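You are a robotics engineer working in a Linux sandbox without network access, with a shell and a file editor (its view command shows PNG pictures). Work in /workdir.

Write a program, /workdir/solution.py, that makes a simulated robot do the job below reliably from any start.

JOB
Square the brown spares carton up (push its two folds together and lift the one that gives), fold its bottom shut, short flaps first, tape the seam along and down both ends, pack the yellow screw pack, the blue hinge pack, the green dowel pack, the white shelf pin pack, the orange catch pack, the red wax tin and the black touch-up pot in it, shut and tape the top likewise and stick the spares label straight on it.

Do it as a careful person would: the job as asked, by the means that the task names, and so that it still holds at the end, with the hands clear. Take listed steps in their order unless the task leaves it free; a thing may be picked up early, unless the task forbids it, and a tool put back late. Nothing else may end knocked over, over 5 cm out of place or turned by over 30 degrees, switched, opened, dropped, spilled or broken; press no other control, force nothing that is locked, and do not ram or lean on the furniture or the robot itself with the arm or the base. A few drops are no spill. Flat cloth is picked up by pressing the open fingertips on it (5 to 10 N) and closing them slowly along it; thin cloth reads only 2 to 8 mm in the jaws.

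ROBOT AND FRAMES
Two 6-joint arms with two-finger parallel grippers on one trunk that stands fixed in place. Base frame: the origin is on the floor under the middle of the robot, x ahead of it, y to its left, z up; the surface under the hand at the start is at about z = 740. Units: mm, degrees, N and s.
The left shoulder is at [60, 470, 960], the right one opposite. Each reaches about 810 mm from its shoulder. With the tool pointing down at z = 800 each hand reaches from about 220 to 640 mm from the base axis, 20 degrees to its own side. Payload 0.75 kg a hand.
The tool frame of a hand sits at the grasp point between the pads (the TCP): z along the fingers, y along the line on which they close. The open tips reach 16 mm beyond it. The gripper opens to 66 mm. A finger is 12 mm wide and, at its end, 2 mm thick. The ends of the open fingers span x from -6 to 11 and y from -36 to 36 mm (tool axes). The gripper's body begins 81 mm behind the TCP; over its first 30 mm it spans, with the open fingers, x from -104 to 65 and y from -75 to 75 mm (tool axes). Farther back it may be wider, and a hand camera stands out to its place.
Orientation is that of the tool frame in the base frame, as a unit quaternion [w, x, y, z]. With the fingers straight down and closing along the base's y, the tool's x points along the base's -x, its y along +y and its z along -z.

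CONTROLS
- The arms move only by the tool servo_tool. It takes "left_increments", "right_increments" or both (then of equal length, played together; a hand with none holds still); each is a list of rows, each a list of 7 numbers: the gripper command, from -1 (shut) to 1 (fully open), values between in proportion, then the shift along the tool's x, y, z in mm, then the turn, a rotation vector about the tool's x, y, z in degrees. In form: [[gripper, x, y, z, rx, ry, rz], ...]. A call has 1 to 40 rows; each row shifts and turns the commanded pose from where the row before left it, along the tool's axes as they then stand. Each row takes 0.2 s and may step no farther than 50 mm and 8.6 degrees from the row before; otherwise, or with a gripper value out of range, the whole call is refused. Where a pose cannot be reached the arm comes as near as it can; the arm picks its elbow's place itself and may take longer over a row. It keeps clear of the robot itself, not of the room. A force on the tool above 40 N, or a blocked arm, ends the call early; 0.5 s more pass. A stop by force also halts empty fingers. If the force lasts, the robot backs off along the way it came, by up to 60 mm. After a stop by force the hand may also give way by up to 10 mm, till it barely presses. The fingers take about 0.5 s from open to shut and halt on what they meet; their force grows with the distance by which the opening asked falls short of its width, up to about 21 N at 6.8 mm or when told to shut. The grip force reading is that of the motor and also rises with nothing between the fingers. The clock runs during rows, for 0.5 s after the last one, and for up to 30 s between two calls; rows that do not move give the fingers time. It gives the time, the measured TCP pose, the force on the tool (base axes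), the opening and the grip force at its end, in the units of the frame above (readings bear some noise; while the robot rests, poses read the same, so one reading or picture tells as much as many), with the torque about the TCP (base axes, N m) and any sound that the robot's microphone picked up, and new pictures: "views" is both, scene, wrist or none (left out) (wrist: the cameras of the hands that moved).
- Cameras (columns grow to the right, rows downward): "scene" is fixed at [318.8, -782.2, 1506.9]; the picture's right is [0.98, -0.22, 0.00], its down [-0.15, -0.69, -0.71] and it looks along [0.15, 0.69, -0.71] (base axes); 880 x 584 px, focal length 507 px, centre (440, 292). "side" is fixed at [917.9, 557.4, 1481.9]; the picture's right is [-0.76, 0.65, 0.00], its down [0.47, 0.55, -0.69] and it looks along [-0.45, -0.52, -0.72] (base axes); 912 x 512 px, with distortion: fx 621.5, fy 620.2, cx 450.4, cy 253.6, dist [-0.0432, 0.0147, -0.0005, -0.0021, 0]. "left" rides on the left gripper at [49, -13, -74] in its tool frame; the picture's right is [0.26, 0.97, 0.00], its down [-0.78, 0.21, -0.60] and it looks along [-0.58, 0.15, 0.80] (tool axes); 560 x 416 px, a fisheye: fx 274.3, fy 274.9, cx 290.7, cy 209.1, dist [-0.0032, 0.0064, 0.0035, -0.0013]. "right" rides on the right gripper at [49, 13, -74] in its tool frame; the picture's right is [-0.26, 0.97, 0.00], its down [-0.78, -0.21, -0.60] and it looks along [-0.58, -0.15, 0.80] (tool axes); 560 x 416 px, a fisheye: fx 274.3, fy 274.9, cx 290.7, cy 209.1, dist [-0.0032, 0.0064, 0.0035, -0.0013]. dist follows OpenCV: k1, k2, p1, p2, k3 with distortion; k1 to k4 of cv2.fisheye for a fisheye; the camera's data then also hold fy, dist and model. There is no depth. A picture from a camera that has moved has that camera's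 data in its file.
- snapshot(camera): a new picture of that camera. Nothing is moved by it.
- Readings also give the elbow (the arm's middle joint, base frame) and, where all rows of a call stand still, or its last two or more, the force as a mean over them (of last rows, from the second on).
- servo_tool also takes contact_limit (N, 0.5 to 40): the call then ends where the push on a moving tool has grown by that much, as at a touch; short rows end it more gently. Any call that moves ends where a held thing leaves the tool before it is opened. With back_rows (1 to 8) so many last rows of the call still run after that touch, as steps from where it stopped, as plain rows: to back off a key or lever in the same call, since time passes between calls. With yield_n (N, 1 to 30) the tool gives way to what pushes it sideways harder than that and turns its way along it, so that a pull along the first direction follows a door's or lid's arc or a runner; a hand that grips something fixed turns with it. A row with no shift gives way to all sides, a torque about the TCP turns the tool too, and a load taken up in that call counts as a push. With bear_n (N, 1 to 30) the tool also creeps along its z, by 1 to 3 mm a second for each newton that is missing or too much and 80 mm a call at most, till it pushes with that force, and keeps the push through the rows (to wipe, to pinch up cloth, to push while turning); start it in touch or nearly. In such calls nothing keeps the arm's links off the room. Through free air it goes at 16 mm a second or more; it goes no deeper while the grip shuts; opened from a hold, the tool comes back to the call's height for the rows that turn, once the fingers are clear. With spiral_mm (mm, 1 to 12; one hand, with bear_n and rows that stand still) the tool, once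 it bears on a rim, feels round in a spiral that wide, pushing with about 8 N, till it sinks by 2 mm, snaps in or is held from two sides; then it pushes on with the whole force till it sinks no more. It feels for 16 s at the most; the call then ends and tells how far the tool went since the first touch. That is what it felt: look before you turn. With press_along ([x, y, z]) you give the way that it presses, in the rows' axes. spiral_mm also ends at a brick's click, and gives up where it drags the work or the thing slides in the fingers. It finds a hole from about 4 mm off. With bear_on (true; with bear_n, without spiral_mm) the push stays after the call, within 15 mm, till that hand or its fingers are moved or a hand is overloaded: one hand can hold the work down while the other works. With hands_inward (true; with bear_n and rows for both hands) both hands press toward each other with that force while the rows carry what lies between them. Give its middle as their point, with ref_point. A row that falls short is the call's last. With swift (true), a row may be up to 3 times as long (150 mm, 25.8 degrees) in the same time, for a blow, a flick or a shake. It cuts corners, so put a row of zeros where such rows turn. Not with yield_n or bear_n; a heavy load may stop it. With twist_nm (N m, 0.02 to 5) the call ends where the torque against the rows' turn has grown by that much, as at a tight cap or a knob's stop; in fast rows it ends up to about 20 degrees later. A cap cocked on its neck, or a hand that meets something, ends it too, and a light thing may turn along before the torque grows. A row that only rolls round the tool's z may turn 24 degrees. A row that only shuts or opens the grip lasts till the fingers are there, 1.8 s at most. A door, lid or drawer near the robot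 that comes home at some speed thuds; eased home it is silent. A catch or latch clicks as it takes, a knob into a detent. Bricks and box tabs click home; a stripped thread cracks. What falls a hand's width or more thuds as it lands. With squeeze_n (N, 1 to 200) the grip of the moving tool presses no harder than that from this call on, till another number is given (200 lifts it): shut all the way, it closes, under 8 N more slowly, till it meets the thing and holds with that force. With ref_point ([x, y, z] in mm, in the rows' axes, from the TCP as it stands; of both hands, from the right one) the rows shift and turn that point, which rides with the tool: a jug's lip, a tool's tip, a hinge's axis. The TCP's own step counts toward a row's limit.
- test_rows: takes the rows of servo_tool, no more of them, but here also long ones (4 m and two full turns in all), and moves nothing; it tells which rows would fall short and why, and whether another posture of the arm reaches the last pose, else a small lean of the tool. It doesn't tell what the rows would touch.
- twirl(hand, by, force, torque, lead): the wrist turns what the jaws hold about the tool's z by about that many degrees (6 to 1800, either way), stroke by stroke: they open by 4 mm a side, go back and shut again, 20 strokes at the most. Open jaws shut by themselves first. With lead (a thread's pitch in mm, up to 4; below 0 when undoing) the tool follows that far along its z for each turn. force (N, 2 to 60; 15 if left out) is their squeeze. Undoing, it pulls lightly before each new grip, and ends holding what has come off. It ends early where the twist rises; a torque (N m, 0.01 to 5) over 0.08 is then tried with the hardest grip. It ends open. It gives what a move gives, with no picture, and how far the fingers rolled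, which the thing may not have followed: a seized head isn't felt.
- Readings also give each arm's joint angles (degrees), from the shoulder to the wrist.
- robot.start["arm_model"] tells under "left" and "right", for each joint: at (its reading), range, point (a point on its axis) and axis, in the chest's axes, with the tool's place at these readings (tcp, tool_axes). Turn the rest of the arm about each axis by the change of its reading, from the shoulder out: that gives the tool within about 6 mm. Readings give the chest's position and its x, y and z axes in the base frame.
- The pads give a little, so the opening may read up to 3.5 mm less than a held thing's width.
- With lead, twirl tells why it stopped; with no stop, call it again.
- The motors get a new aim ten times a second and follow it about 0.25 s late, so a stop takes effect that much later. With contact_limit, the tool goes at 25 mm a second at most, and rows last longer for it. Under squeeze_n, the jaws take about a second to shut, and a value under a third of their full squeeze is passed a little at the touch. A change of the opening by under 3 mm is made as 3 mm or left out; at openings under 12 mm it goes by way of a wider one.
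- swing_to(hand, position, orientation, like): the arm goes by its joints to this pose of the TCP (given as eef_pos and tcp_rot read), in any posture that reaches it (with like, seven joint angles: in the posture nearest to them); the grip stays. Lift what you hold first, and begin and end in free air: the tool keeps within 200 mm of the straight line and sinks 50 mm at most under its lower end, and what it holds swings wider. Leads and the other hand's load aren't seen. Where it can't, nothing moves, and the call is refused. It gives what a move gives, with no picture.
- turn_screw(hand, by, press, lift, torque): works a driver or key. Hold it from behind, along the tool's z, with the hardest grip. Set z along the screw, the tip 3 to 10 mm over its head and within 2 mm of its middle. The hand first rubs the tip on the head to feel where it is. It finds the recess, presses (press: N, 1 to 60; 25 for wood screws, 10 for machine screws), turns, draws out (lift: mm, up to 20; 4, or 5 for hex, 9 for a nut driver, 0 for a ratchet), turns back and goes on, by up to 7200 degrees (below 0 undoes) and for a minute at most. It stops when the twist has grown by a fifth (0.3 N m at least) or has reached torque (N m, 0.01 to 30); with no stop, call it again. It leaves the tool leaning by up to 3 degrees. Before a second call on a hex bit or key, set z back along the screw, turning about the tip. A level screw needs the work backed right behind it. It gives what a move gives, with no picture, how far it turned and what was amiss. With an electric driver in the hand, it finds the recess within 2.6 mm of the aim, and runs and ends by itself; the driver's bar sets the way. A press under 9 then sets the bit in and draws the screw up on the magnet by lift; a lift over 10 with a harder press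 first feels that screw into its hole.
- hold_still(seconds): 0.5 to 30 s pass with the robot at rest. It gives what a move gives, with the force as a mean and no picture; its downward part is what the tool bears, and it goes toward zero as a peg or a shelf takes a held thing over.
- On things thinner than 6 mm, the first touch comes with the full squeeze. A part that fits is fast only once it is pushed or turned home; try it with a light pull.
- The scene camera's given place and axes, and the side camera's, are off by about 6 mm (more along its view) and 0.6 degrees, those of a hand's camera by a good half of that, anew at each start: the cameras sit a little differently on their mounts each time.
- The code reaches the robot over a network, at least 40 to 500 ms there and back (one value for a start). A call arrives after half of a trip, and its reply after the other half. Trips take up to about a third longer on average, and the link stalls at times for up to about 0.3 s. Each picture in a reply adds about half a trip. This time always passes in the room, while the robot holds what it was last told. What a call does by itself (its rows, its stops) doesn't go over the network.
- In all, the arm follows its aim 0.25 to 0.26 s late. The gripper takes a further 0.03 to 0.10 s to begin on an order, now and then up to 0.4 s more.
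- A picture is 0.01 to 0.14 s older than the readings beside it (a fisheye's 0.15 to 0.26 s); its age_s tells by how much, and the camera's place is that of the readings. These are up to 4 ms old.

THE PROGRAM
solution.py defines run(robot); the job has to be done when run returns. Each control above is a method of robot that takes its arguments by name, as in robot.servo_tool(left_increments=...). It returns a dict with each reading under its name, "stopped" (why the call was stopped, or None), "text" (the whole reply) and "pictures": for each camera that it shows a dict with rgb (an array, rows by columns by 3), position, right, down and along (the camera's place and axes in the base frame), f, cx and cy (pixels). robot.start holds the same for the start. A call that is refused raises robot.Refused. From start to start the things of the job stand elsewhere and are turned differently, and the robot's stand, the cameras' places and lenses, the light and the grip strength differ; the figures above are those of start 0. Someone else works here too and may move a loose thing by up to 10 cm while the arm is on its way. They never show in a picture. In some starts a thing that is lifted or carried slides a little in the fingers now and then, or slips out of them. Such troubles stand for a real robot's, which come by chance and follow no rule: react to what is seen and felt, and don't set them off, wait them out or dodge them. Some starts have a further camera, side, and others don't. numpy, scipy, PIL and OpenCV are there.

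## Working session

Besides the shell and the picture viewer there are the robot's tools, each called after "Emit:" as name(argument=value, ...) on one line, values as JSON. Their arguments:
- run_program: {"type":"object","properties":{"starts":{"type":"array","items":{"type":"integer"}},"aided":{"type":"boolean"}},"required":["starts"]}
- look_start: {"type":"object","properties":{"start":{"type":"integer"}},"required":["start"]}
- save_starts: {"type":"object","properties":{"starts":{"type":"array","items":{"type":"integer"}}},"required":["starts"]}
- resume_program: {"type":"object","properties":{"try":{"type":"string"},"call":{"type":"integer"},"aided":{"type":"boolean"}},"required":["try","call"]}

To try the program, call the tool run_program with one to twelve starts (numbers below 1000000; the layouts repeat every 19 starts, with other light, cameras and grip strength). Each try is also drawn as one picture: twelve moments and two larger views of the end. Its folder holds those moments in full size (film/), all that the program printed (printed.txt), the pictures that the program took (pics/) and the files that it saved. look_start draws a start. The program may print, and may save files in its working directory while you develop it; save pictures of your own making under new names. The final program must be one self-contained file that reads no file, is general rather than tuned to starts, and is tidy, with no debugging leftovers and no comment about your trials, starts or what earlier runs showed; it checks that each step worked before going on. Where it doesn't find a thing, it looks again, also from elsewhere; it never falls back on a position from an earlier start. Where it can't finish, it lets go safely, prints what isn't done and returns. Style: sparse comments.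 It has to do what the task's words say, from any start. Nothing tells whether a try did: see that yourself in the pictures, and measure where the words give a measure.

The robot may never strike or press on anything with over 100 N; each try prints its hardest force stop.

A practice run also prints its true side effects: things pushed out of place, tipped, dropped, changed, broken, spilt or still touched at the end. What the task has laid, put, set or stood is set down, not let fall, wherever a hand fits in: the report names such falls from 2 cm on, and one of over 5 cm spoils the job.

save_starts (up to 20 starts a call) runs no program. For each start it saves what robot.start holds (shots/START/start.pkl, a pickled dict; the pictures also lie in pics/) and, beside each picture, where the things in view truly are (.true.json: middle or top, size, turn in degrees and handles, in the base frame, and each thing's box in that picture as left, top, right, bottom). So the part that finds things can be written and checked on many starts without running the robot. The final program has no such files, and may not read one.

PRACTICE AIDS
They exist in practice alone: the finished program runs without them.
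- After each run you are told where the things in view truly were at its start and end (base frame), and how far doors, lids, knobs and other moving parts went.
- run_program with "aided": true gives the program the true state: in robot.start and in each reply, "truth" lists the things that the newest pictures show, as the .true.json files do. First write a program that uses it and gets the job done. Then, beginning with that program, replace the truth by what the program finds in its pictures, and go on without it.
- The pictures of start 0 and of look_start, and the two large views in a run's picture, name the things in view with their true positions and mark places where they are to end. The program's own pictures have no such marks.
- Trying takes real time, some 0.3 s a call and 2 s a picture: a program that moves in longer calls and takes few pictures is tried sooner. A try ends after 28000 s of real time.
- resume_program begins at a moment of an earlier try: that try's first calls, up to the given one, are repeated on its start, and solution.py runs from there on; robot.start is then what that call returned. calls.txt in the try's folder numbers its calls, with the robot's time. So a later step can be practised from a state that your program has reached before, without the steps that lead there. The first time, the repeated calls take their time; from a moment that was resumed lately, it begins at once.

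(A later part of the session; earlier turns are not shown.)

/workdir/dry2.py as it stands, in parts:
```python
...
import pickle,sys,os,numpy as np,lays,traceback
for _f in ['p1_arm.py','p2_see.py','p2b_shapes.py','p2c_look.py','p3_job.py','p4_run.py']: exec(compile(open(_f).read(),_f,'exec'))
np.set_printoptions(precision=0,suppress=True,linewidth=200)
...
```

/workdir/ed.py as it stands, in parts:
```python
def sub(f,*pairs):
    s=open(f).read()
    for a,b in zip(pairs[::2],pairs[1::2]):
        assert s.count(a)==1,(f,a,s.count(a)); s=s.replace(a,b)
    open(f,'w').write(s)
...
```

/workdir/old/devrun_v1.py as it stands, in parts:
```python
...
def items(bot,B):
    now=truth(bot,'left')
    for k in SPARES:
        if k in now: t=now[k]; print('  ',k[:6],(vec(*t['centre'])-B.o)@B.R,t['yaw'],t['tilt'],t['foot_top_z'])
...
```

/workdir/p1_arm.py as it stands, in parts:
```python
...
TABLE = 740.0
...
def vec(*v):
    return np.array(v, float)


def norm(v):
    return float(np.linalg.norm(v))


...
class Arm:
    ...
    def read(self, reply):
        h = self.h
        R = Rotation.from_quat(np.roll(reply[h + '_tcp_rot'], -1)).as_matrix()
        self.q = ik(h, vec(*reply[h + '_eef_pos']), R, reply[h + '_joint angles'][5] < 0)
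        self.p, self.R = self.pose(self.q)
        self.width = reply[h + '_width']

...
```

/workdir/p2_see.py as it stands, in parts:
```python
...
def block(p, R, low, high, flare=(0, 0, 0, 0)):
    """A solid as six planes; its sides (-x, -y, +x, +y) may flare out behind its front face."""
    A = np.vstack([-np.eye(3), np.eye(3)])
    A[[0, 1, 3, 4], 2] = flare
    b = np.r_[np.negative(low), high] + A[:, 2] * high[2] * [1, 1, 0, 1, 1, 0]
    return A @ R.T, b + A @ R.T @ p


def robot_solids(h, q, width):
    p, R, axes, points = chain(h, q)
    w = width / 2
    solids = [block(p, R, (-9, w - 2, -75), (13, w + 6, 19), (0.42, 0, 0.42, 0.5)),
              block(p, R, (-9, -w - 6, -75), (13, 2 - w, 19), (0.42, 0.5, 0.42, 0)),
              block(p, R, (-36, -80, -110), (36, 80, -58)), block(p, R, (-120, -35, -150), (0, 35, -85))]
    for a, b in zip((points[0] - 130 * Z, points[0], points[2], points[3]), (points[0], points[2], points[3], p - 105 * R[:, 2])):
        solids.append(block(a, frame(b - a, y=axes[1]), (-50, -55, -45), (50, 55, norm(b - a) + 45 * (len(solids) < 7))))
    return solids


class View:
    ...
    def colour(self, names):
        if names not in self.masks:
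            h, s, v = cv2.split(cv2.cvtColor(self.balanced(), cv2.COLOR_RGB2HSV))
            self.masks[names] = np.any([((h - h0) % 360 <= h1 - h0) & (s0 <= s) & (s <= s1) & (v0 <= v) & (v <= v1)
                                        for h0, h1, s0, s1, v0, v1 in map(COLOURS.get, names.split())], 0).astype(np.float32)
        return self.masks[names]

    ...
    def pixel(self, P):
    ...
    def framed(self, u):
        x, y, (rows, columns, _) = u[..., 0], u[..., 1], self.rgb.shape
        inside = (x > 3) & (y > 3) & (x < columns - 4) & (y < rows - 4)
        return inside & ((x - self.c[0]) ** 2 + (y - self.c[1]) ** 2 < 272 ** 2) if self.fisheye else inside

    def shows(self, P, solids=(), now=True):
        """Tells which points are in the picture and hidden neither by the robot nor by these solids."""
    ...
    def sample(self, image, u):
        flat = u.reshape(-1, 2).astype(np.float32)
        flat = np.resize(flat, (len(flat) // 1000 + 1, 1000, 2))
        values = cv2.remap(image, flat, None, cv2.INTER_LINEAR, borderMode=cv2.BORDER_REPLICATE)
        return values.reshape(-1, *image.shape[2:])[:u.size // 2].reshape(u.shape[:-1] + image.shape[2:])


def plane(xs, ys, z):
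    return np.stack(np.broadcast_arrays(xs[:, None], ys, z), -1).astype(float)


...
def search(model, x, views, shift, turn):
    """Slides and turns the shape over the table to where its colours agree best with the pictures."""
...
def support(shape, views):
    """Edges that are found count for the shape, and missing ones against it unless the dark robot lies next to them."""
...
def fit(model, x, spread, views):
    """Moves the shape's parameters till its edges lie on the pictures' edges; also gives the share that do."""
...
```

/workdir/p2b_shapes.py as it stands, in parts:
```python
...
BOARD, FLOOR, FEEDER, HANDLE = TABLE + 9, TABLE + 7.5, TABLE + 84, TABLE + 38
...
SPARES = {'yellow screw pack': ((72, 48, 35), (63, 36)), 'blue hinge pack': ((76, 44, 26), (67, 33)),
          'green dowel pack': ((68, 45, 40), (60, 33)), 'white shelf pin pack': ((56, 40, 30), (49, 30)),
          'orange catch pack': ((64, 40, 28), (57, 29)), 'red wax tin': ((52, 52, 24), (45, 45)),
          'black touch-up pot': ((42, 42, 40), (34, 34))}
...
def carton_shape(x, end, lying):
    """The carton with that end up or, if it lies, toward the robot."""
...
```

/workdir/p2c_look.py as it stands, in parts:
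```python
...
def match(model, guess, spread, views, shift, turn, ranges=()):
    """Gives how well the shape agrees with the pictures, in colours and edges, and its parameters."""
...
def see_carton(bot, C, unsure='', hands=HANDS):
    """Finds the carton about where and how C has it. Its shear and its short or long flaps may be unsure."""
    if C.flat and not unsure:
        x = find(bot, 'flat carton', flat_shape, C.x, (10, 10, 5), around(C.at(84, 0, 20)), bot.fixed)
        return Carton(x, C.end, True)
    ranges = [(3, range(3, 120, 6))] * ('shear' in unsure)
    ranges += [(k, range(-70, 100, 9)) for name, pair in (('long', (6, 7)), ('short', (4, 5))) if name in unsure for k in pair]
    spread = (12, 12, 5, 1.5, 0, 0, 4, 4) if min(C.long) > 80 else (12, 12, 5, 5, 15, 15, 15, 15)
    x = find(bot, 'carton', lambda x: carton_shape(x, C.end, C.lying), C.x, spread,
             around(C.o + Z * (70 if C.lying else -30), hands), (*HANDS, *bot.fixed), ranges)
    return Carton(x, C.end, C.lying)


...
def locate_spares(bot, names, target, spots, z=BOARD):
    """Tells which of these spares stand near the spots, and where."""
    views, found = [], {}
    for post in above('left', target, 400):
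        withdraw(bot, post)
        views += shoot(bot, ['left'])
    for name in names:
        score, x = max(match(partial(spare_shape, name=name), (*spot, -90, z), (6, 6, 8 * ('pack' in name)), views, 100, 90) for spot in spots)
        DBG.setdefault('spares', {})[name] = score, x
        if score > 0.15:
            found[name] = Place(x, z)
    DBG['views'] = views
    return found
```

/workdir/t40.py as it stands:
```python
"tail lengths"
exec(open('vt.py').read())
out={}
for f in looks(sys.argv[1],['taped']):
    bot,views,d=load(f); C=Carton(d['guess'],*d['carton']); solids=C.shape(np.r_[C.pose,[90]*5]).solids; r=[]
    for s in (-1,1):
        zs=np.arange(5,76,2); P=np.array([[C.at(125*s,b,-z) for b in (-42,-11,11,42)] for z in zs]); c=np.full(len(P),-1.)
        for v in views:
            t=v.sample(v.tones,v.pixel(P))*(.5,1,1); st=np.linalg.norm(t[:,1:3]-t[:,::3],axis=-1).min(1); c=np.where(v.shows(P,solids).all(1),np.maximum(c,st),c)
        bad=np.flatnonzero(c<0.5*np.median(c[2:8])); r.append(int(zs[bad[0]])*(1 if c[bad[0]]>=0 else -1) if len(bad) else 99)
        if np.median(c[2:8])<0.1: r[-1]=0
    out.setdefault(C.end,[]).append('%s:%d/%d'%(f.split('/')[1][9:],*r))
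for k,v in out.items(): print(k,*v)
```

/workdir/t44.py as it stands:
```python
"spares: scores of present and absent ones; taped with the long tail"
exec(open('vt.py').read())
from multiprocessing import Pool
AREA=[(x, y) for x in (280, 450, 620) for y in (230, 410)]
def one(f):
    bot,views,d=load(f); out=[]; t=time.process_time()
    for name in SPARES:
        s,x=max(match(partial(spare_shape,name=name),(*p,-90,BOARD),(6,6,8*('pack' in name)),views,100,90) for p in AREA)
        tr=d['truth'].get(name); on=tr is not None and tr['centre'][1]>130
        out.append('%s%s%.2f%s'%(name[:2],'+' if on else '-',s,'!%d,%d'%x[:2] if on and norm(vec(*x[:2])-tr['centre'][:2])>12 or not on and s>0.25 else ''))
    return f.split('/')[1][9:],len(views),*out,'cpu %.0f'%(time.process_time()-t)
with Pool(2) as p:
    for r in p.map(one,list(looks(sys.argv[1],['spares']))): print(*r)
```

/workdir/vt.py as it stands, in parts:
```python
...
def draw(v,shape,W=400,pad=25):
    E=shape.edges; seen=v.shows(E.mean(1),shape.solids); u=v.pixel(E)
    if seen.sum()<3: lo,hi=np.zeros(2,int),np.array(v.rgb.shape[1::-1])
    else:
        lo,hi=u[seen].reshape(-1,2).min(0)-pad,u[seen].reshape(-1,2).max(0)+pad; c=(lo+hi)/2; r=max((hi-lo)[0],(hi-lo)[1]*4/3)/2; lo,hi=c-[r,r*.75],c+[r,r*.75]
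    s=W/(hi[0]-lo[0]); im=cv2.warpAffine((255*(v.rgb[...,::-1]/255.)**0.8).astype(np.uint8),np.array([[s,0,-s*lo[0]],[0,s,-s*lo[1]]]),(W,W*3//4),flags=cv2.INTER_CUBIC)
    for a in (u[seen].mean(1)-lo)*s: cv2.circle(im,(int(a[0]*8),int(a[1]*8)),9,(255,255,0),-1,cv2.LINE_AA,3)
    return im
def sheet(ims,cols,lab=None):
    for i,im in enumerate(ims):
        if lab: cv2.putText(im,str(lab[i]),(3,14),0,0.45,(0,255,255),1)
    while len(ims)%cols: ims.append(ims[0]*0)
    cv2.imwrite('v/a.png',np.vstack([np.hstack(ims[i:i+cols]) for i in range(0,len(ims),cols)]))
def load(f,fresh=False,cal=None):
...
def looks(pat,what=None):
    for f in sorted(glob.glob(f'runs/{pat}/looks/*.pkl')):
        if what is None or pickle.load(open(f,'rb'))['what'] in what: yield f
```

View /workdir/runs/072_start151/film.png

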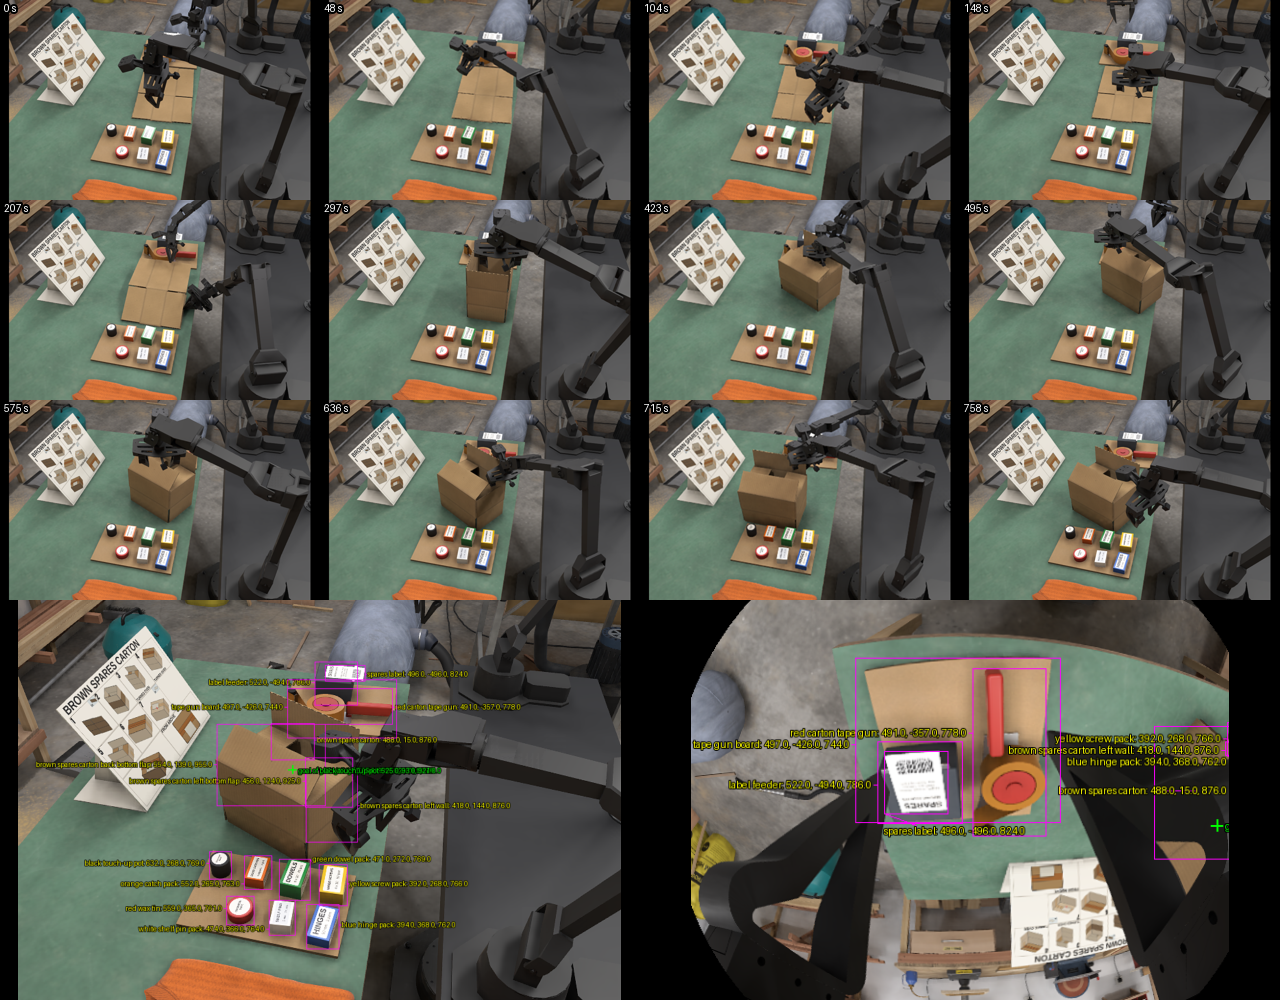

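```bash
cd /workdir && export OMP_NUM_THREADS=1 && cat > t47.py <<'E'
"true shift of the carton across its width in fold_long"
import sys,glob,re,numpy as np
def tr(l):
    a,b=l.split('|')[:2]; x=np.array(a.split()[2:],float)
    try: e=np.array(b.split()[1:],float); return x-e
    except: return x
for d in sorted(glob.glob('runs/'+sys.argv[1])):
    L=open(d+'/notes.txt').read().split('\n'); out=[]
    for m in ('MARK 4','MARK 18'):
        i=[k for k,l in enumerate(L) if m in l]
        if not i: continue
        f=lambda r:next((tr(L[k]) for k in r if re.match(r' *\d+ carton ',L[k])),None)
        a,b=f(range(i[0],0,-1)),f(range(i[0],len(L)))
        if b is None: continue
        y=np.radians(a[2]); out.append('%+3.0f/%+2.0f'%((b-a)[:2]@[-np.sin(y),np.cos(y)],b[2]-a[2]))
    print(d[5:].replace('_start',':'),*out,end=' | ')
E
python t47.py '06[56]*'; python t47.py '07*'
cat > t48.py <<'E'
exec(open('vt.py').read())
ims=[];lab=[]
for s,k in ((141,1),(143,-1),(136,1),(136,-1)):
    f=list(looks('072_start%d'%s,['spares']))[k]; bot,views,d=load(f)
    for v in views: ims.append(v.rgb[...,::-1].copy()); lab.append('%d t%d'%(s,d['t']))
sheet([cv2.resize(i,None,fx=.75,fy=.75,interpolation=cv2.INTER_AREA) for i in ims],4,lab)
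E
python t48.py
```

```text
065:0  +8/-3 -11/+4 | 070:114  +1/-2  -1/+1 | 070:116  -0/-1  +1/+1 | 070:117  +5/-3  +4/-2 | 070:119  +2/+0  +3/+0 | 070:120  +3/-1  +5/-1 | 070:121  +4/-1  -4/+0 | 070:123  +4/-2  +1/+0 | 070:125  -1/+0  +2/+1 | 070:127  +7/-2  -2/+0 | 070:128  +8/-3  +2/-1 | 070:130  +4/-2  +2/+1 | 070:131  +1/+1  +8/-3 | 072:134  +5/-1  +2/+0 | 072:136  +6/-3 | 072:137  +4/-1  +3/-1 | 072:141  +2/-1 | 072:142  +2/-1  +4/+0 | 072:143  +7/-3 | 072:144  +0/+0  +7/-3 | 072:145  -1/+0  -2/+1 | 072:148  +2/-1  +1/+0 | 072:149  +1/+0  +0/+0 | 072:150  +2/+0  +2/+0 | 072:151 +80/+2 | Traceback (most recent call last):
  File "/workdir/t47.py", line 8, in <module>
    L=open(d+'/notes.txt').read().split('\n'); out=[]
      ~~~~^^^^^^^^^^^^^^^^
FileNotFoundError: [Errno 2] No such file or directory: 'runs/065_start1/notes.txt'
```

View /workdir/v/a.png

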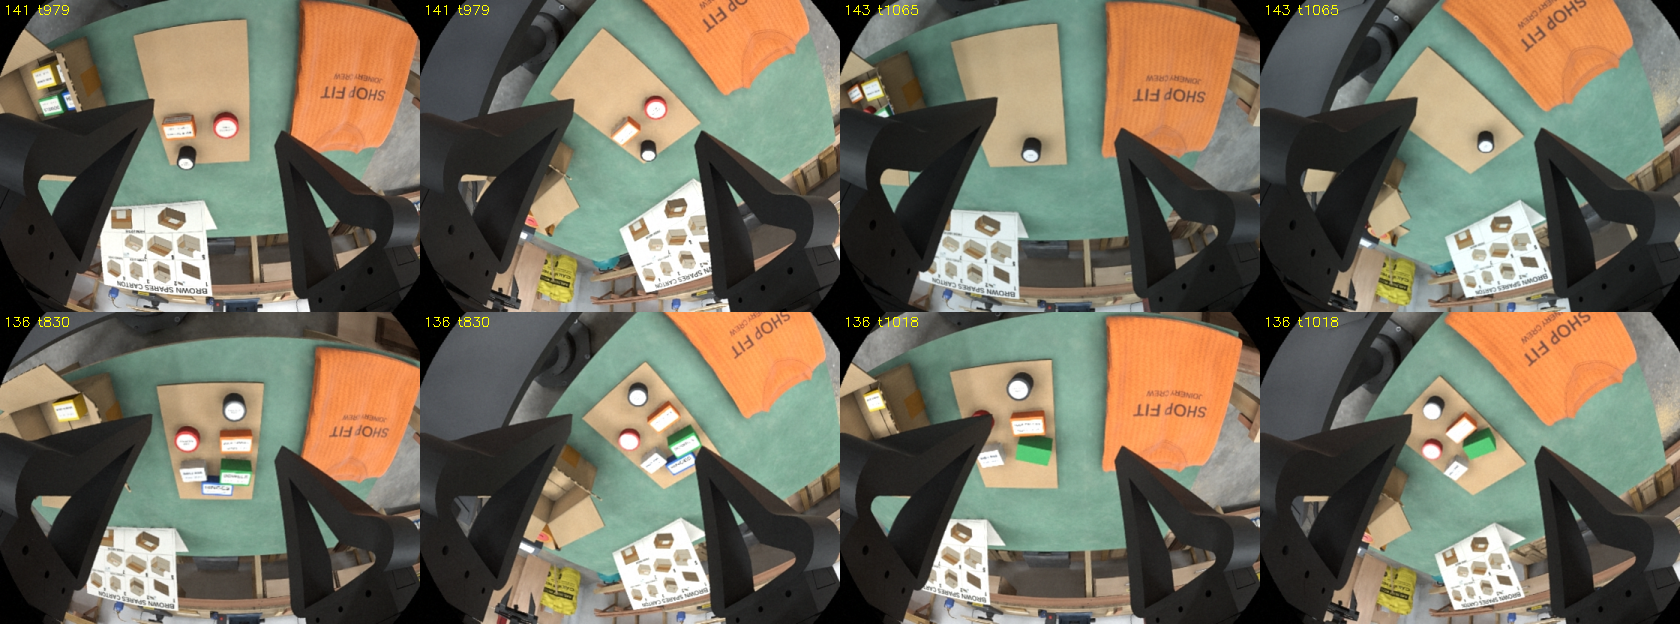

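```bash
cd /workdir && export OMP_NUM_THREADS=1 && for s in 137 141; do grep -B2 -A3 "TROUBLE (5" runs/072_start$s/notes.txt | cut -c1-110; done; for s in 144 149; do sed -n '/MARK 14/,/MARK 15/p' runs/072_start$s/notes.txt | cut -c1-110; done; grep -h " spares " runs/072*/notes.txt | cut -c6-130 | awk 'length>90'; python t40.py '072*'; grep -h taped runs/072*/notes.txt | grep -v True | cut -c1-100
cat > t49.py <<'E'
exec(open('vt.py').read())
AREA=[(x, y) for x in (280, 450, 620) for y in (230, 410)]
for s,k in ((141,1),(143,-1)):
    f=list(looks('072_start%d'%s,['spares']))[k]; bot,views,d=load(f); name='black touch-up pot'; m=partial(spare_shape,name=name); tr=d['truth'][name]['centre']
    for p in AREA+[tr[:2]]:
        x,sc=search(m,(*p,-90,BOARD),views,100 if p in AREA else 8,0); y,sharp=fit(m,x,(6,6,0),views); sh=m(y)
        print(s,p,x[:2],'%.2f'%sc,y[:2],'sharp %.2f sup %.0f'%(sharp,support(sh,views)),[(c,[round(float(v.sample(v.colour(c),v.pixel(P[v.shows(P,sh.solids,False)])).mean()),2) for v in views]) for c,P in sh.spots.items()])
E
python t49.py
```

```text
 399 tape gun 340 -370 9 | e -3 0 -1 | 0.44
 408 confirm tape gun -8 -8 2
 408 TROUBLE (5, 'seal') Stuck('the tape gun seems to have moved') [('take_gun', "confirm(bot, 'tape gun', lyi
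 438 carton 359 -107 -31 91 90 90 54 54 | e -1 0 -1 1 2 2 1 1 | 0.50
 448 confirm carton 60 61 1
 485 carton 359 -108 -31 91 90 90 88 88 | e -1 0 -1 1 0 0 -2 -2 | 0.60
 395 tape gun 367 -380 10 | e 3 -3 -1 | 0.45
 403 confirm tape gun -14 -13 3
 403 TROUBLE (5, 'seal') Stuck('the tape gun seems to have moved') [('take_gun', "confirm(bot, 'tape gun', lyi
 434 carton 359 -127 -31 90 90 90 69 53 | e 3 -2 0 1 2 2 15 0 | 0.47
 443 confirm carton 125 128 4
 481 carton 359 -128 -31 90 90 90 89 89 | e 3 -2 0 1 0 0 -1 -1 | 0.59
1068 MARK 14 red wa
1082 NOTFOUND black touch-up pot 0.17 0.00
1082 TROUBLE (15, 'black ') Stuck('the black touch-up pot was not found') [('see_spare', 'x, view = find(bot, 
1095 carton 361 -25 -94 92 86 -48 -51 -51 | e -1 -1 -1 2 135 1 -52 0 | 0.53
1108 spares bla 0.33 e2
1114 black touc 564 271 -90 745 | e -1 -3 0 -4 | 0.64
1118 confirm black touc 33 33 0
1144 MARK 15 black 
 998 MARK 14 red wa
1002 black touc 526 248 -90 746 | e -1 -3 0 -3 | 0.57
1007 confirm black touc -18 0 154
1007 TROUBLE (15, 'black ') Stuck('the black touch-up pot seems to have moved') [('pack', 'confirm(bot, name, 
1027 carton 355 -28 -93 90 -47 -48 -49 -49 | e -3 -2 0 1 0 0 -50 1 | 0.54
1038 spares bla 0.60 e1
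1042 black touc 509 313 -90 745 | e -1 -3 0 -4 | 0.61
1046 confirm black touc 38 38 0
1068 MARK 15 black 
spares yel 0.65 e2 blu 0.51 e2 gre 0.39 e2 whi 0.51 e2 ora 0.07 e118 red 0.71 e3 bla 0.25 e353
spares yel 0.55 e5 blu 0.56 e4 gre 0.40 e5 whi 0.49 e5 ora 0.44 e6 red 0.69 e4 bla 0.19 e358
spares yel 0.61 e2 blu 0.51 e2 gre 0.36 e3 whi 0.46 e2 ora 0.49 e2 red 0.74 e1 bla 0.27 e346
bottom 134:57/55 136:55/55 137:53/57 141:57/57 142:53/57 143:53/59 144:55/55 145:55/59 148:57/55 149:55/51 150:59/53
top 134:99/99 137:99/99 142:99/99 144:99/99 145:99/99 148:99/99 149:99/99 150:99/99
141 (280, 230) [231.  226.6] 0.60 [234.7 226.4] sharp 0.47 sup 14 [('card table', [0.42, 0.46]), ('black', [0.84, 0.83]), ('white', [0.0, 0.0])]
141 (280, 410) [234. 325.] 0.62 [239.1 322.3] sharp 0.38 sup 27 [('card table', [1.0, 0.54]), ('black', [0.0, 0.74]), ('white', [0.0, 0.0])]
141 (450, 230) [365. 145.] 0.30 [365. 145.] sharp 0.00 sup 0 [('card table', [1.0, 0.32]), ('black', [0.01, 1.0]), ('white', [0.0, 0.0])]
141 (450, 410) [559.4 469.6] 0.28 [559.9 470.3] sharp 0.01 sup -19 [('card table', [0.74, 0.62]), ('black', [0.52, 0.0]), ('white', [0.0, 0.18])]
141 (620, 230) [581.8 254.2] 0.30 [581.8 254.2] sharp 0.00 sup 0 [('card table', [1.0, 1.0]), ('black', [0.73, 0.62]), ('white', [1.0, 1.0])]
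141 (620, 410) [636.4 490.6] 0.16 [636.4 490.6] sharp 0.00 sup -12 [('card table', [0.44, 1.0]), ('black', [0.68, 0.0]), ('white', [0.0, 0.0])]
141 [580.0, 255.0] [581. 256.] 0.30 [581. 256.] sharp 0.00 sup 0 [('card table', [1.0, 1.0]), ('black', [0.61, 0.61]), ('white', [1.0, 1.0])]
143 (280, 230) [366.6 160.6] 0.30 [366.6 160.6] sharp 0.00 sup 0 [('card table', [1.0, 0.27]), ('black', [0.0, 1.0]), ('white', [0.0, 0.0])]
143 (280, 410) [226.2 314.2] 0.58 [228.6 313.9] sharp 0.29 sup 15 [('card table', [0.41, 0.46]), ('black', [0.8, 0.98]), ('white', [0.0, 0.0])]
143 (450, 230) [544.4 324.4] 0.30 [544.4 324.4] sharp 0.00 sup 0 [('card table', [0.91, 0.96]), ('black', [0.51, 0.45]), ('white', [0.64, 0.69])]
143 (450, 410) [544.4 332.8] 0.39 [544.4 332.8] sharp 0.00 sup 0 [('card table', [0.98, 1.0]), ('black', [0.7, 0.62]), ('white', [1.0, 1.0])]
143 (620, 230) [542.8 324.4] 0.35 [542.8 324.4] sharp 0.00 sup 0 [('card table', [0.91, 0.96]), ('black', [0.52, 0.45]), ('white', [0.62, 0.69])]
143 (620, 410) [542.8 332.8] 0.40 [542.8 332.8] sharp 0.00 sup 0 [('card table', [0.97, 1.0]), ('black', [0.71, 0.63]), ('white', [1.0, 0.98])]
143 [550.0, 331.0] [551. 332.] 0.35 [551. 332.] sharp 0.00 sup 0 [('card table', [0.98, 1.0]), ('black', [0.66, 0.67]), ('white', [0.78, 0.85])]
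```

```bash
cd /workdir && export OMP_NUM_THREADS=1 && cat > t50.py <<'E'
exec(open('vt.py').read())
ims=[]
for s,k in ((141,1),(143,-1)):
    f=list(looks('072_start%d'%s,['spares']))[k]; bot,views,d=load(f); name='black touch-up pot'; P=vec(*d['truth'][name]['centre'])[None]+20*Z
    for v in views:
        S=v.solids; hid=[]
        for i,so in enumerate(S):
            v.solids=[so]
            if not v.shows(P)[0]: hid.append(i)
        v.solids=S; print(s,v.p,v.arms['left'],hid,v.pixel(P))
        G=plane(np.arange(0,1100,6),np.arange(-300,900,6),TABLE).reshape(-1,3); u=v.pixel(G); h=~v.shows(G)&v.framed(u); im=v.rgb[...,::-1].copy()
        for a in u[h]: cv2.circle(im,(int(a[0]),int(a[1])),0,(255,255,0),-1)
        ims.append(cv2.resize(im,None,fx=.7,fy=.7,interpolation=cv2.INTER_AREA))
sheet(ims,4)
E
python t50.py
```

```text
141 [ 275.5  363.3 1113.8] (array([-22.1, -16.3, 110.6,  -2.1,  79.8,  -0.5]), 66.0) [2] [[246.3 217. ]]
141 [ 329.3  484.2 1177.6] (array([ -1.2, -11.5,  93.9,  -6.8,  94.5,  60. ]), 66.0) [2] [[303.1 206.7]]
143 [ 269.9  425.4 1114.3] (array([ -9.7, -20.5, 113.9,  -3.7,  80.1,  10.3]), 64.0) [2] [[252.4 209.9]]
143 [ 323.9  543.6 1177.3] (array([ 10. , -11.9,  94. ,  -7.2,  94.5,  69.6]), 64.0) [2] [[301.3 197.4]]
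```

View /workdir/v/a.png

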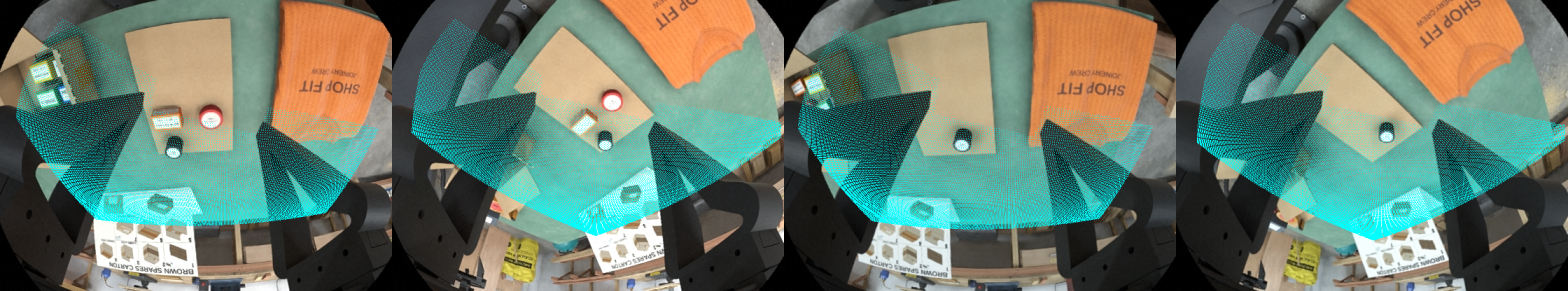

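```bash
cd /workdir && export OMP_NUM_THREADS=1 && cp p2_see.py p2c_look.py p3_job.py p4_run.py old/ && python - <<'E'
from ed import *
sub('p2_see.py',"block(p, R, (-36, -80, -110), (36, 80, -58))","block(p, R, (-36, -80, -110), (26, 80, -68))")
E
cat t43.py; sed -i 's/for p in AREA+\[tr\[:2\]\]/for p in AREA/' t49.py; python t49.py | cut -c1-90; python t44.py '072*'
```

```text
"confirm by support: margins for true poses and displaced guesses"
exec(open('vt.py').read())
from multiprocessing import Pool
def one(f):
    bot,views,d=load(f); w=d['what'][8:]; x=vec(*d['guess']); rng=np.random.default_rng(len(f)+int(d['t']))
    if w=='carton': model=Carton(x,*d['carton']).shape
    else: model=lying_gun if w=='tape gun' else label_shape if w=='label' else partial(spare_shape,name=w)
    spread=(8,8,4*(not w.startswith(('red','black')))); out=[]
    for k in (0,1):
        g=x.copy(); a=rng.uniform(0,360); g[:2]+=k*rng.uniform(20,100)*vec(cs(a),sn(a)); g[2]+=k*rng.uniform(-10,10)*(spread[2]>0)
        h=fit(model,g,(3,3,spread[2]/2),views)[0]; y=place(model,g,spread,views,110,24); s0,s1=support(model(h),views),support(model(y),views)
        out+=[norm(y[:2]-g[:2]),s0,s1]
    return f,w if w in('carton','tape gun','label') else 'spare',out
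F=[f for p in sys.argv[1].split() for f in looks(p) if pickle.load(open(f,'rb'))['what'].startswith('confirm')]
with Pool(2) as p: R=p.map(one,F)
pickle.dump(R,open('v/conf.pkl','wb'))
for w in ('carton','tape gun','label','spare'):
    r=[x for x in R if x[1]==w]; o=np.array([x[2] for x in r]); print(w,len(r),'s0 pct',np.percentile(o[:,1],[0,10,50]).round())
    print('  true pose, off>7:',[(x[0].split('/')[1][9:],*(round(v) for v in x[2][:3])) for x in r if x[2][0]>7])
    m=o[o[:,0]<=7]; i=np.argsort(m[:,5]-m[:,4])[:5]; print('  displaced, weakest:',m[i,3:].round().tolist())
141 (280, 230) [231.  226.6] 0.60 [234.7 226.4] sharp 0.47 sup 14 [('card table', [0.42, 0
141 (280, 410) [234. 325.] 0.62 [239.1 322.3] sharp 0.38 sup 27 [('card table', [1.0, 0.54
141 (450, 230) [365. 145.] 0.30 [365. 145.] sharp 0.00 sup 0 [('card table', [1.0, 0.32]),
141 (450, 410) [559.4 469.6] 0.29 [560.  470.4] sharp 0.01 sup -19 [('card table', [0.74, 
141 (620, 230) [581.8 254.2] 0.83 [583.2 255.4] sharp 0.73 sup 58 [('card table', [1.0, 1.
141 (620, 410) [636.4 490.6] 0.16 [636.4 490.6] sharp 0.00 sup -12 [('card table', [0.44, 
143 (280, 230) [366.6 160.6] 0.30 [366.6 160.6] sharp 0.00 sup 0 [('card table', [1.0, 0.2
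143 (280, 410) [226.2 314.2] 0.58 [228.6 313.9] sharp 0.29 sup 15 [('card table', [0.41, 0
143 (450, 230) [547.4 333.4] 0.83 [545.5 333.4] sharp 0.77 sup 65 [('card table', [0.99, 1
143 (450, 410) [544.4 332.8] 0.83 [545.4 333.4] sharp 0.75 sup 64 [('card table', [0.99, 1
143 (620, 230) [545.8 333.4] 0.83 [545.4 333.5] sharp 0.75 sup 65 [('card table', [0.99, 1
143 (620, 410) [545.8 332.8] 0.83 [545.4 333.5] sharp 0.74 sup 65 [('card table', [0.99, 1
134 2 ye+0.54 bl+0.52 gr+0.33 wh+0.51 or+0.43 re+0.63 bl+0.54 cpu 15
134 2 ye-0.08 bl-0.11 gr-0.08 wh+0.51 or+0.45 re+0.59 bl+0.60 cpu 14
136 2 ye+0.42 bl+0.51 gr+0.51 wh+0.42 or+0.38 re+0.62 bl+0.51 cpu 14
136 2 ye-0.10 bl+0.14!548,331 gr+0.43 wh+0.41 or+0.42 re+0.65 bl+0.56 cpu 14
136 2 ye-0.09 bl+0.31 gr+0.48 wh+0.42 or+0.39 re+0.47 bl+0.59 cpu 13
136 2 ye-0.10 bl+0.42 gr+0.51 wh+0.39 or+0.39 re+0.59 bl+0.52 cpu 14
136 2 ye-0.09 bl-0.11 gr+0.09!517,270 wh+0.48 or+0.41 re+0.65 bl+0.56 cpu 14
136 2 ye-0.10 bl-0.13 gr+0.07!469,354 wh+0.43 or+0.39 re+0.59 bl+0.56 cpu 13
136 2 ye-0.09 bl-0.12 gr+0.09!514,242 wh+0.38 or+0.41 re+0.48 bl+0.55 cpu 13
137 2 ye+0.57 bl+0.58 gr+0.33 wh+0.59 or+0.50 re+0.69 bl+0.60 cpu 13
141 2 ye+0.65 bl+0.51 gr+0.35 wh+0.51 or+0.37 re+0.76 bl+0.58 cpu 14
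141 2 ye-0.04 bl-0.05 gr-0.04 wh-0.16 or+0.44 re+0.75 bl+0.61 cpu 14
141 2 ye-0.04 bl-0.03 gr-0.05 wh-0.11 or-0.07 re-0.10 bl+0.57 cpu 13
141 2 ye-0.02 bl-0.05 gr-0.05 wh-0.11 or-0.07 re-0.11 bl+0.61 cpu 12
141 2 ye-0.04 bl-0.05 gr-0.07 wh-0.12 or-0.08 re-0.10 bl+0.62 cpu 13
142 2 ye+0.71 bl+0.62 gr+0.57 wh+0.54 or+0.50 re+0.63 bl+0.65 cpu 15
143 2 ye+0.55 bl+0.56 gr+0.34 wh+0.49 or+0.41 re+0.69 bl+0.60 cpu 14
143 2 ye-0.04 bl-0.04 gr-0.04 wh-0.10 or-0.07 re-0.10 bl+0.56 cpu 14
143 2 ye-0.06 bl-0.05 gr-0.02 wh-0.12 or-0.06 re-0.11 bl+0.64 cpu 13
143 2 ye-0.04 bl-0.05 gr-0.05 wh-0.11 or-0.07 re-0.11 bl+0.66 cpu 14
144 2 ye+0.61 bl+0.51 gr+0.35 wh+0.46 or+0.45 re+0.74 bl+0.64 cpu 14
144 2 ye-0.06 bl-0.05 gr-0.05 wh-0.13 or-0.06 re-0.10 bl+0.58 cpu 14
145 2 ye+0.62 bl+0.58 gr+0.41 wh+0.65 or+0.62 re+0.74 bl+0.61 cpu 16
148 2 ye+0.56 bl+0.48 gr+0.31 wh+0.46 or+0.41 re+0.66 bl+0.58 cpu 15
149 2 ye+0.61 bl+0.61 gr+0.39 wh+0.57 or+0.43 re+0.71 bl+0.54 cpu 15
149 2 ye-0.03 bl-0.05 gr-0.04 wh-0.17 or-0.06 re-0.10 bl+0.60 cpu 15
150 2 ye+0.46 bl+0.48 gr+0.38 wh+0.53 or+0.38 re+0.62 bl+0.47 cpu 14
```

```bash
cd /workdir && export OMP_NUM_THREADS=1 && sed -i 's/if score > 0.15:/if score > 0.2:/' p2c_look.py && cat > t51.py <<'E'
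"regression of find on saved looks: error against truth, old and new"
exec(open('vt.py').read())
from multiprocessing import Pool
def one(f):
    bot,views,d=load(f); w=d['what']
    model={'carton':lambda x:carton_shape(x,*d['carton']),'flat carton':flat_shape,'tape gun':lying_gun,'label':label_shape}.get(w) or partial(spare_shape,name=w)
    s,x=max(match(model,d['guess'],d['spread'],views,a,b,d['ranges']) for a,b in ((24,6),(150,40)))
    return f,w if w not in SPARES else 'spare',s,vec(*x),d['x'],d['true']
F=[f for p in sys.argv[1].split() for f in looks(p) for d in [pickle.load(open(f,'rb'))] if d.get('true') is not None and 'spread' in d][::int(sys.argv[2])]
with Pool(2) as p: R=p.map(one,F)
pickle.dump(R,open('v/reg.pkl','wb'))
for w in ('flat carton','carton','tape gun','label','spare'):
    r=[x for x in R if x[1]==w]
    if not r: continue
    e=lambda k:np.array([[norm((x[k]-x[5])[:2]),abs(x[k][2]-x[5][2])] for x in r])
    print(w,len(r),'score pct',(100*np.percentile([x[2] for x in r],[0,10,50])).round(),'new',np.percentile(e(3),[50,90,100],0).T.ravel(),'old',np.percentile(e(4),[50,90,100],0).T.ravel())
    for x in r:
        if norm((x[3]-x[4])[:3])>4 or np.abs(x[3]-x[4])[3:].max(initial=0)>12: print('   ',x[0][5:].replace('looks/',''),'%.2f'%x[2],'new',(x[3]-x[5]).round().astype(int),'old',(x[4]-x[5]).round().astype(int))
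E
time timeout 570 python t51.py '072*' 2
```

```text
flat carton 12 score pct [57. 58. 64.] new [2.4 5.  8.1 0.4 0.6 0.9] old [2.5 5.  8.2 0.4 0.6 0.9]
carton 99 score pct [33. 45. 53.] new [ 2.9  5.9 12.2  0.3  0.8  1.9] old [ 2.9  5.9 14.6  0.3  0.8  1.3]
    072_start136/005.pkl 0.33 new [ 3 -6  0  1 -3  0  4 -4] old [ 4 14  0 -5 -2 -2  5 -2]
    072_start144/031.pkl 0.57 new [ -1  -1  -1   2   0   1 -52   1] old [ -1  -1  -1   2 135   1 -52   0]
    072_start151/009.pkl 0.45 new [  3  -2  -1   2 -42   5  71  44] old [  3  -2  -1   2 -42   5  28 -61]
    072_start151/012.pkl 0.58 new [  2  -2  -1   1 -46   2   2   0] old [  2  -3  -1   1 -46   2  68  12]
    072_start151/015.pkl 0.51 new [  2  -2  -1   2 -30   2  72  29] old [  2  -2  -1   2 -30   2   2   0]
tape gun 10 score pct [45. 46. 54.] new [3.1 4.3 4.5 0.8 1.1 1.3] old [3.  4.3 4.5 0.8 1.1 1.2]
label 14 score pct [36. 42. 69.] new [2.4 5.6 6.2 0.2 0.6 0.8] old [2.4 5.6 6.2 0.2 0.6 0.8]
spare 38 score pct [27. 45. 57.] new [ 2.9  6.3 11.8  0.2  0.7  1.2] old [ 2.9  6.3 11.8  0.2  0.7  1.2]
real	3m0.328s
user	5m32.919s
sys	0m2.229s
```

```bash
cd /workdir && export OMP_NUM_THREADS=1 && python - <<'E'
exec(open('vt.py').read())
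R=pickle.load(open('v/reg.pkl','rb'))
for x in R:
    if norm((x[3]-x[5])[:2])>7 or x[2]<0.38: print(x[0][9:].replace('looks/',''),x[1],'%.2f'%x[2],(x[3]-x[5]).round().astype(int),x[3].round().astype(int))
ims=[]
for f,X_ in (('runs/072_start151/looks/009.pkl',None),('runs/072_start151/looks/015.pkl',None)):
    bot,views,d=load(f); x=next(r[3] for r in R if r[0]==f)
    for v in views: ims.append(draw(v,carton_shape(x,*d['carton']),380))
sheet(ims,3)
E
grep -h " cal " runs/072*/notes.txt
```

```text
start136/005.pkl carton 0.33 [ 3 -6  0  1 -3  0  4 -4] [486  47 -93  94  -3   0   4  -4]
start136/014.pkl carton 0.35 [ 1  0  0  1  0  0 -1 -3] [ 360 -132  -31   91   90   90   89   87]
start137/031.pkl spare 0.32 [ 0  0  0 -3] [343 267 -82 746]
start145/003.pkl flat carton 0.64 [ 2 -8 -1  0  0  0  0  0] [460  55 -93   2   0   0   0   0]
start145/005.pkl carton 0.39 [ 3 -7 -1  0 -2 -3 -2 -1] [493  53 -90  93   0  -3  -2  -1]
start145/017.pkl carton 0.45 [  1 -12  -1   2  -2   2   3   0] [488  -6 -89  92  -2   2   3  -1]
start145/024.pkl spare 0.27 [ 4 -6  0 -2] [423 257 -91 747]
start145/026.pkl spare 0.56 [ 3 -6 -1 -1] [503 244 -89 748]
start145/028.pkl spare 0.54 [  5 -11   0  -3] [585 244 -90 746]
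start148/039.pkl label 0.36 [2 1 1 0] [ 508 -472   10  824]
start149/008.pkl carton 0.36 [-1  0  0  0 -2  0  3 -1] [494  51 -90  93   0   0   3  -2]
start150/027.pkl spare 0.81 [ 5 -5  0 -7] [510 345 -90 742]
start150/031.pkl carton 0.55 [ 8  0  0  2  0 -1  0  1] [ 357 -133  -29   91   82   83  -12  -20]
start151/005.pkl carton 0.37 [ 3 -3  0  0 -2 -1 -2 -1] [491  47 -89  94  -1  -1  -1  -1]
 129 cal [ 1.5 -0.2  0.2 -3.7  0.9  1. ] [ 0.5  0.  -0.  -1.  -0.1 -1.4] [ 0.7  1.  -0.9 -0.1 -0.1 -0.2] ['scene', 'side'] like 0.76 cpu 7
 114 cal [-0.2  0.1 -0.4 -0.5 -0.7  3.6] [-0.4  0.1 -0.1  0.2  0.3  0.9] [ 0.2  0.5 -0.4 -0.1 -0.   0.2] ['scene', 'side'] like 0.76 cpu 7
 114 cal [-0.3  0.1  0.2  1.1 -0.2 -2.2] [ 0.1  0.2 -0.3 -0.2  0.8 -2.5] [ 0.2  0.2 -0.   0.  -0.1 -0.1] ['scene'] like 0.67 cpu 6
 114 cal [-0.3 -0.2  0.1  2.4  0.2 -2.2] [ 2.  -0.3  0.  -4.3 -2.   0.6] [ 0.8 -1.9  0.6  0.1  0.3 -0.3] ['scene'] like 0.76 cpu 7
 125 cal [ 0.9  0.3 -0.  -2.6  0.3  1.8] [ 0.2  0.4 -0.1 -0.3 -0.1 -2.2] [-1.5  0.  -1.2 -0.1 -0.4 -0.1] ['scene', 'side'] like 0.79 cpu 7
 116 cal [-0.4  0.5  0.2  2.8  1.3 -1. ] [ 2.8  0.9 -0.3 -6.4 -1.3  0.3] [-3.   2.   0.6 -0.1 -0.3 -0.5] ['scene'] like 0.81 cpu 7
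 126 cal [-0.4 -0.   0.6  1.8  0.4 -2.7] [-1.3 -0.1  0.2  4.4 -0.  -0.5] [ 1.4 -0.6 -0.8  0.1 -0.2 -0.2] ['scene', 'side'] like 0.72 cpu 7
 114 cal [-1.4  0.2 -0.6  0.1 -3.3 -1.6] [-0.1  0.   0.4 -3.8  1.3 -2.1] [-2.5 -0.8  0.3 -0.3 -0.1  0.7] ['scene'] like 0.78 cpu 7
 121 cal [ 0.4 -0.3 -0.3 -0.3  0.3 -1.6] [ 0.4 -0.4  0.  -0.4 -1.5 -3.8] [-0.5  0.  -0.8 -0.1  0.3 -0.1] ['scene', 'side'] like 0.79 cpu 7
 112 cal [-0.5  0.3  0.4  1.1 -0.3 -1.8] [-0.4  0.2  0.2  1.1  0.4 -0.3] [-0.1  0.2 -0.1 -0.  -0.4 -0. ] ['scene'] like 0.81 cpu 6
 117 cal [ 0.3  0.3 -0.4 -0.4 -0.3  1.1] [-1.  -0.   0.1  3.3 -1.8  0.6] [ 0.4 -0.  -2.1 -0.2 -0.2 -0.1] ['scene', 'side'] like 0.79 cpu 7
 133 cal [ 0.7 -0.  -0.  -2.2 -0.5  1.7] [ 0.2  0.4 -0.5 -1.1 -0.1  0.6] [ 0.4  1.  -1.3 -0.3 -0.2 -0.1] ['scene'] like 0.71 cpu 6
```

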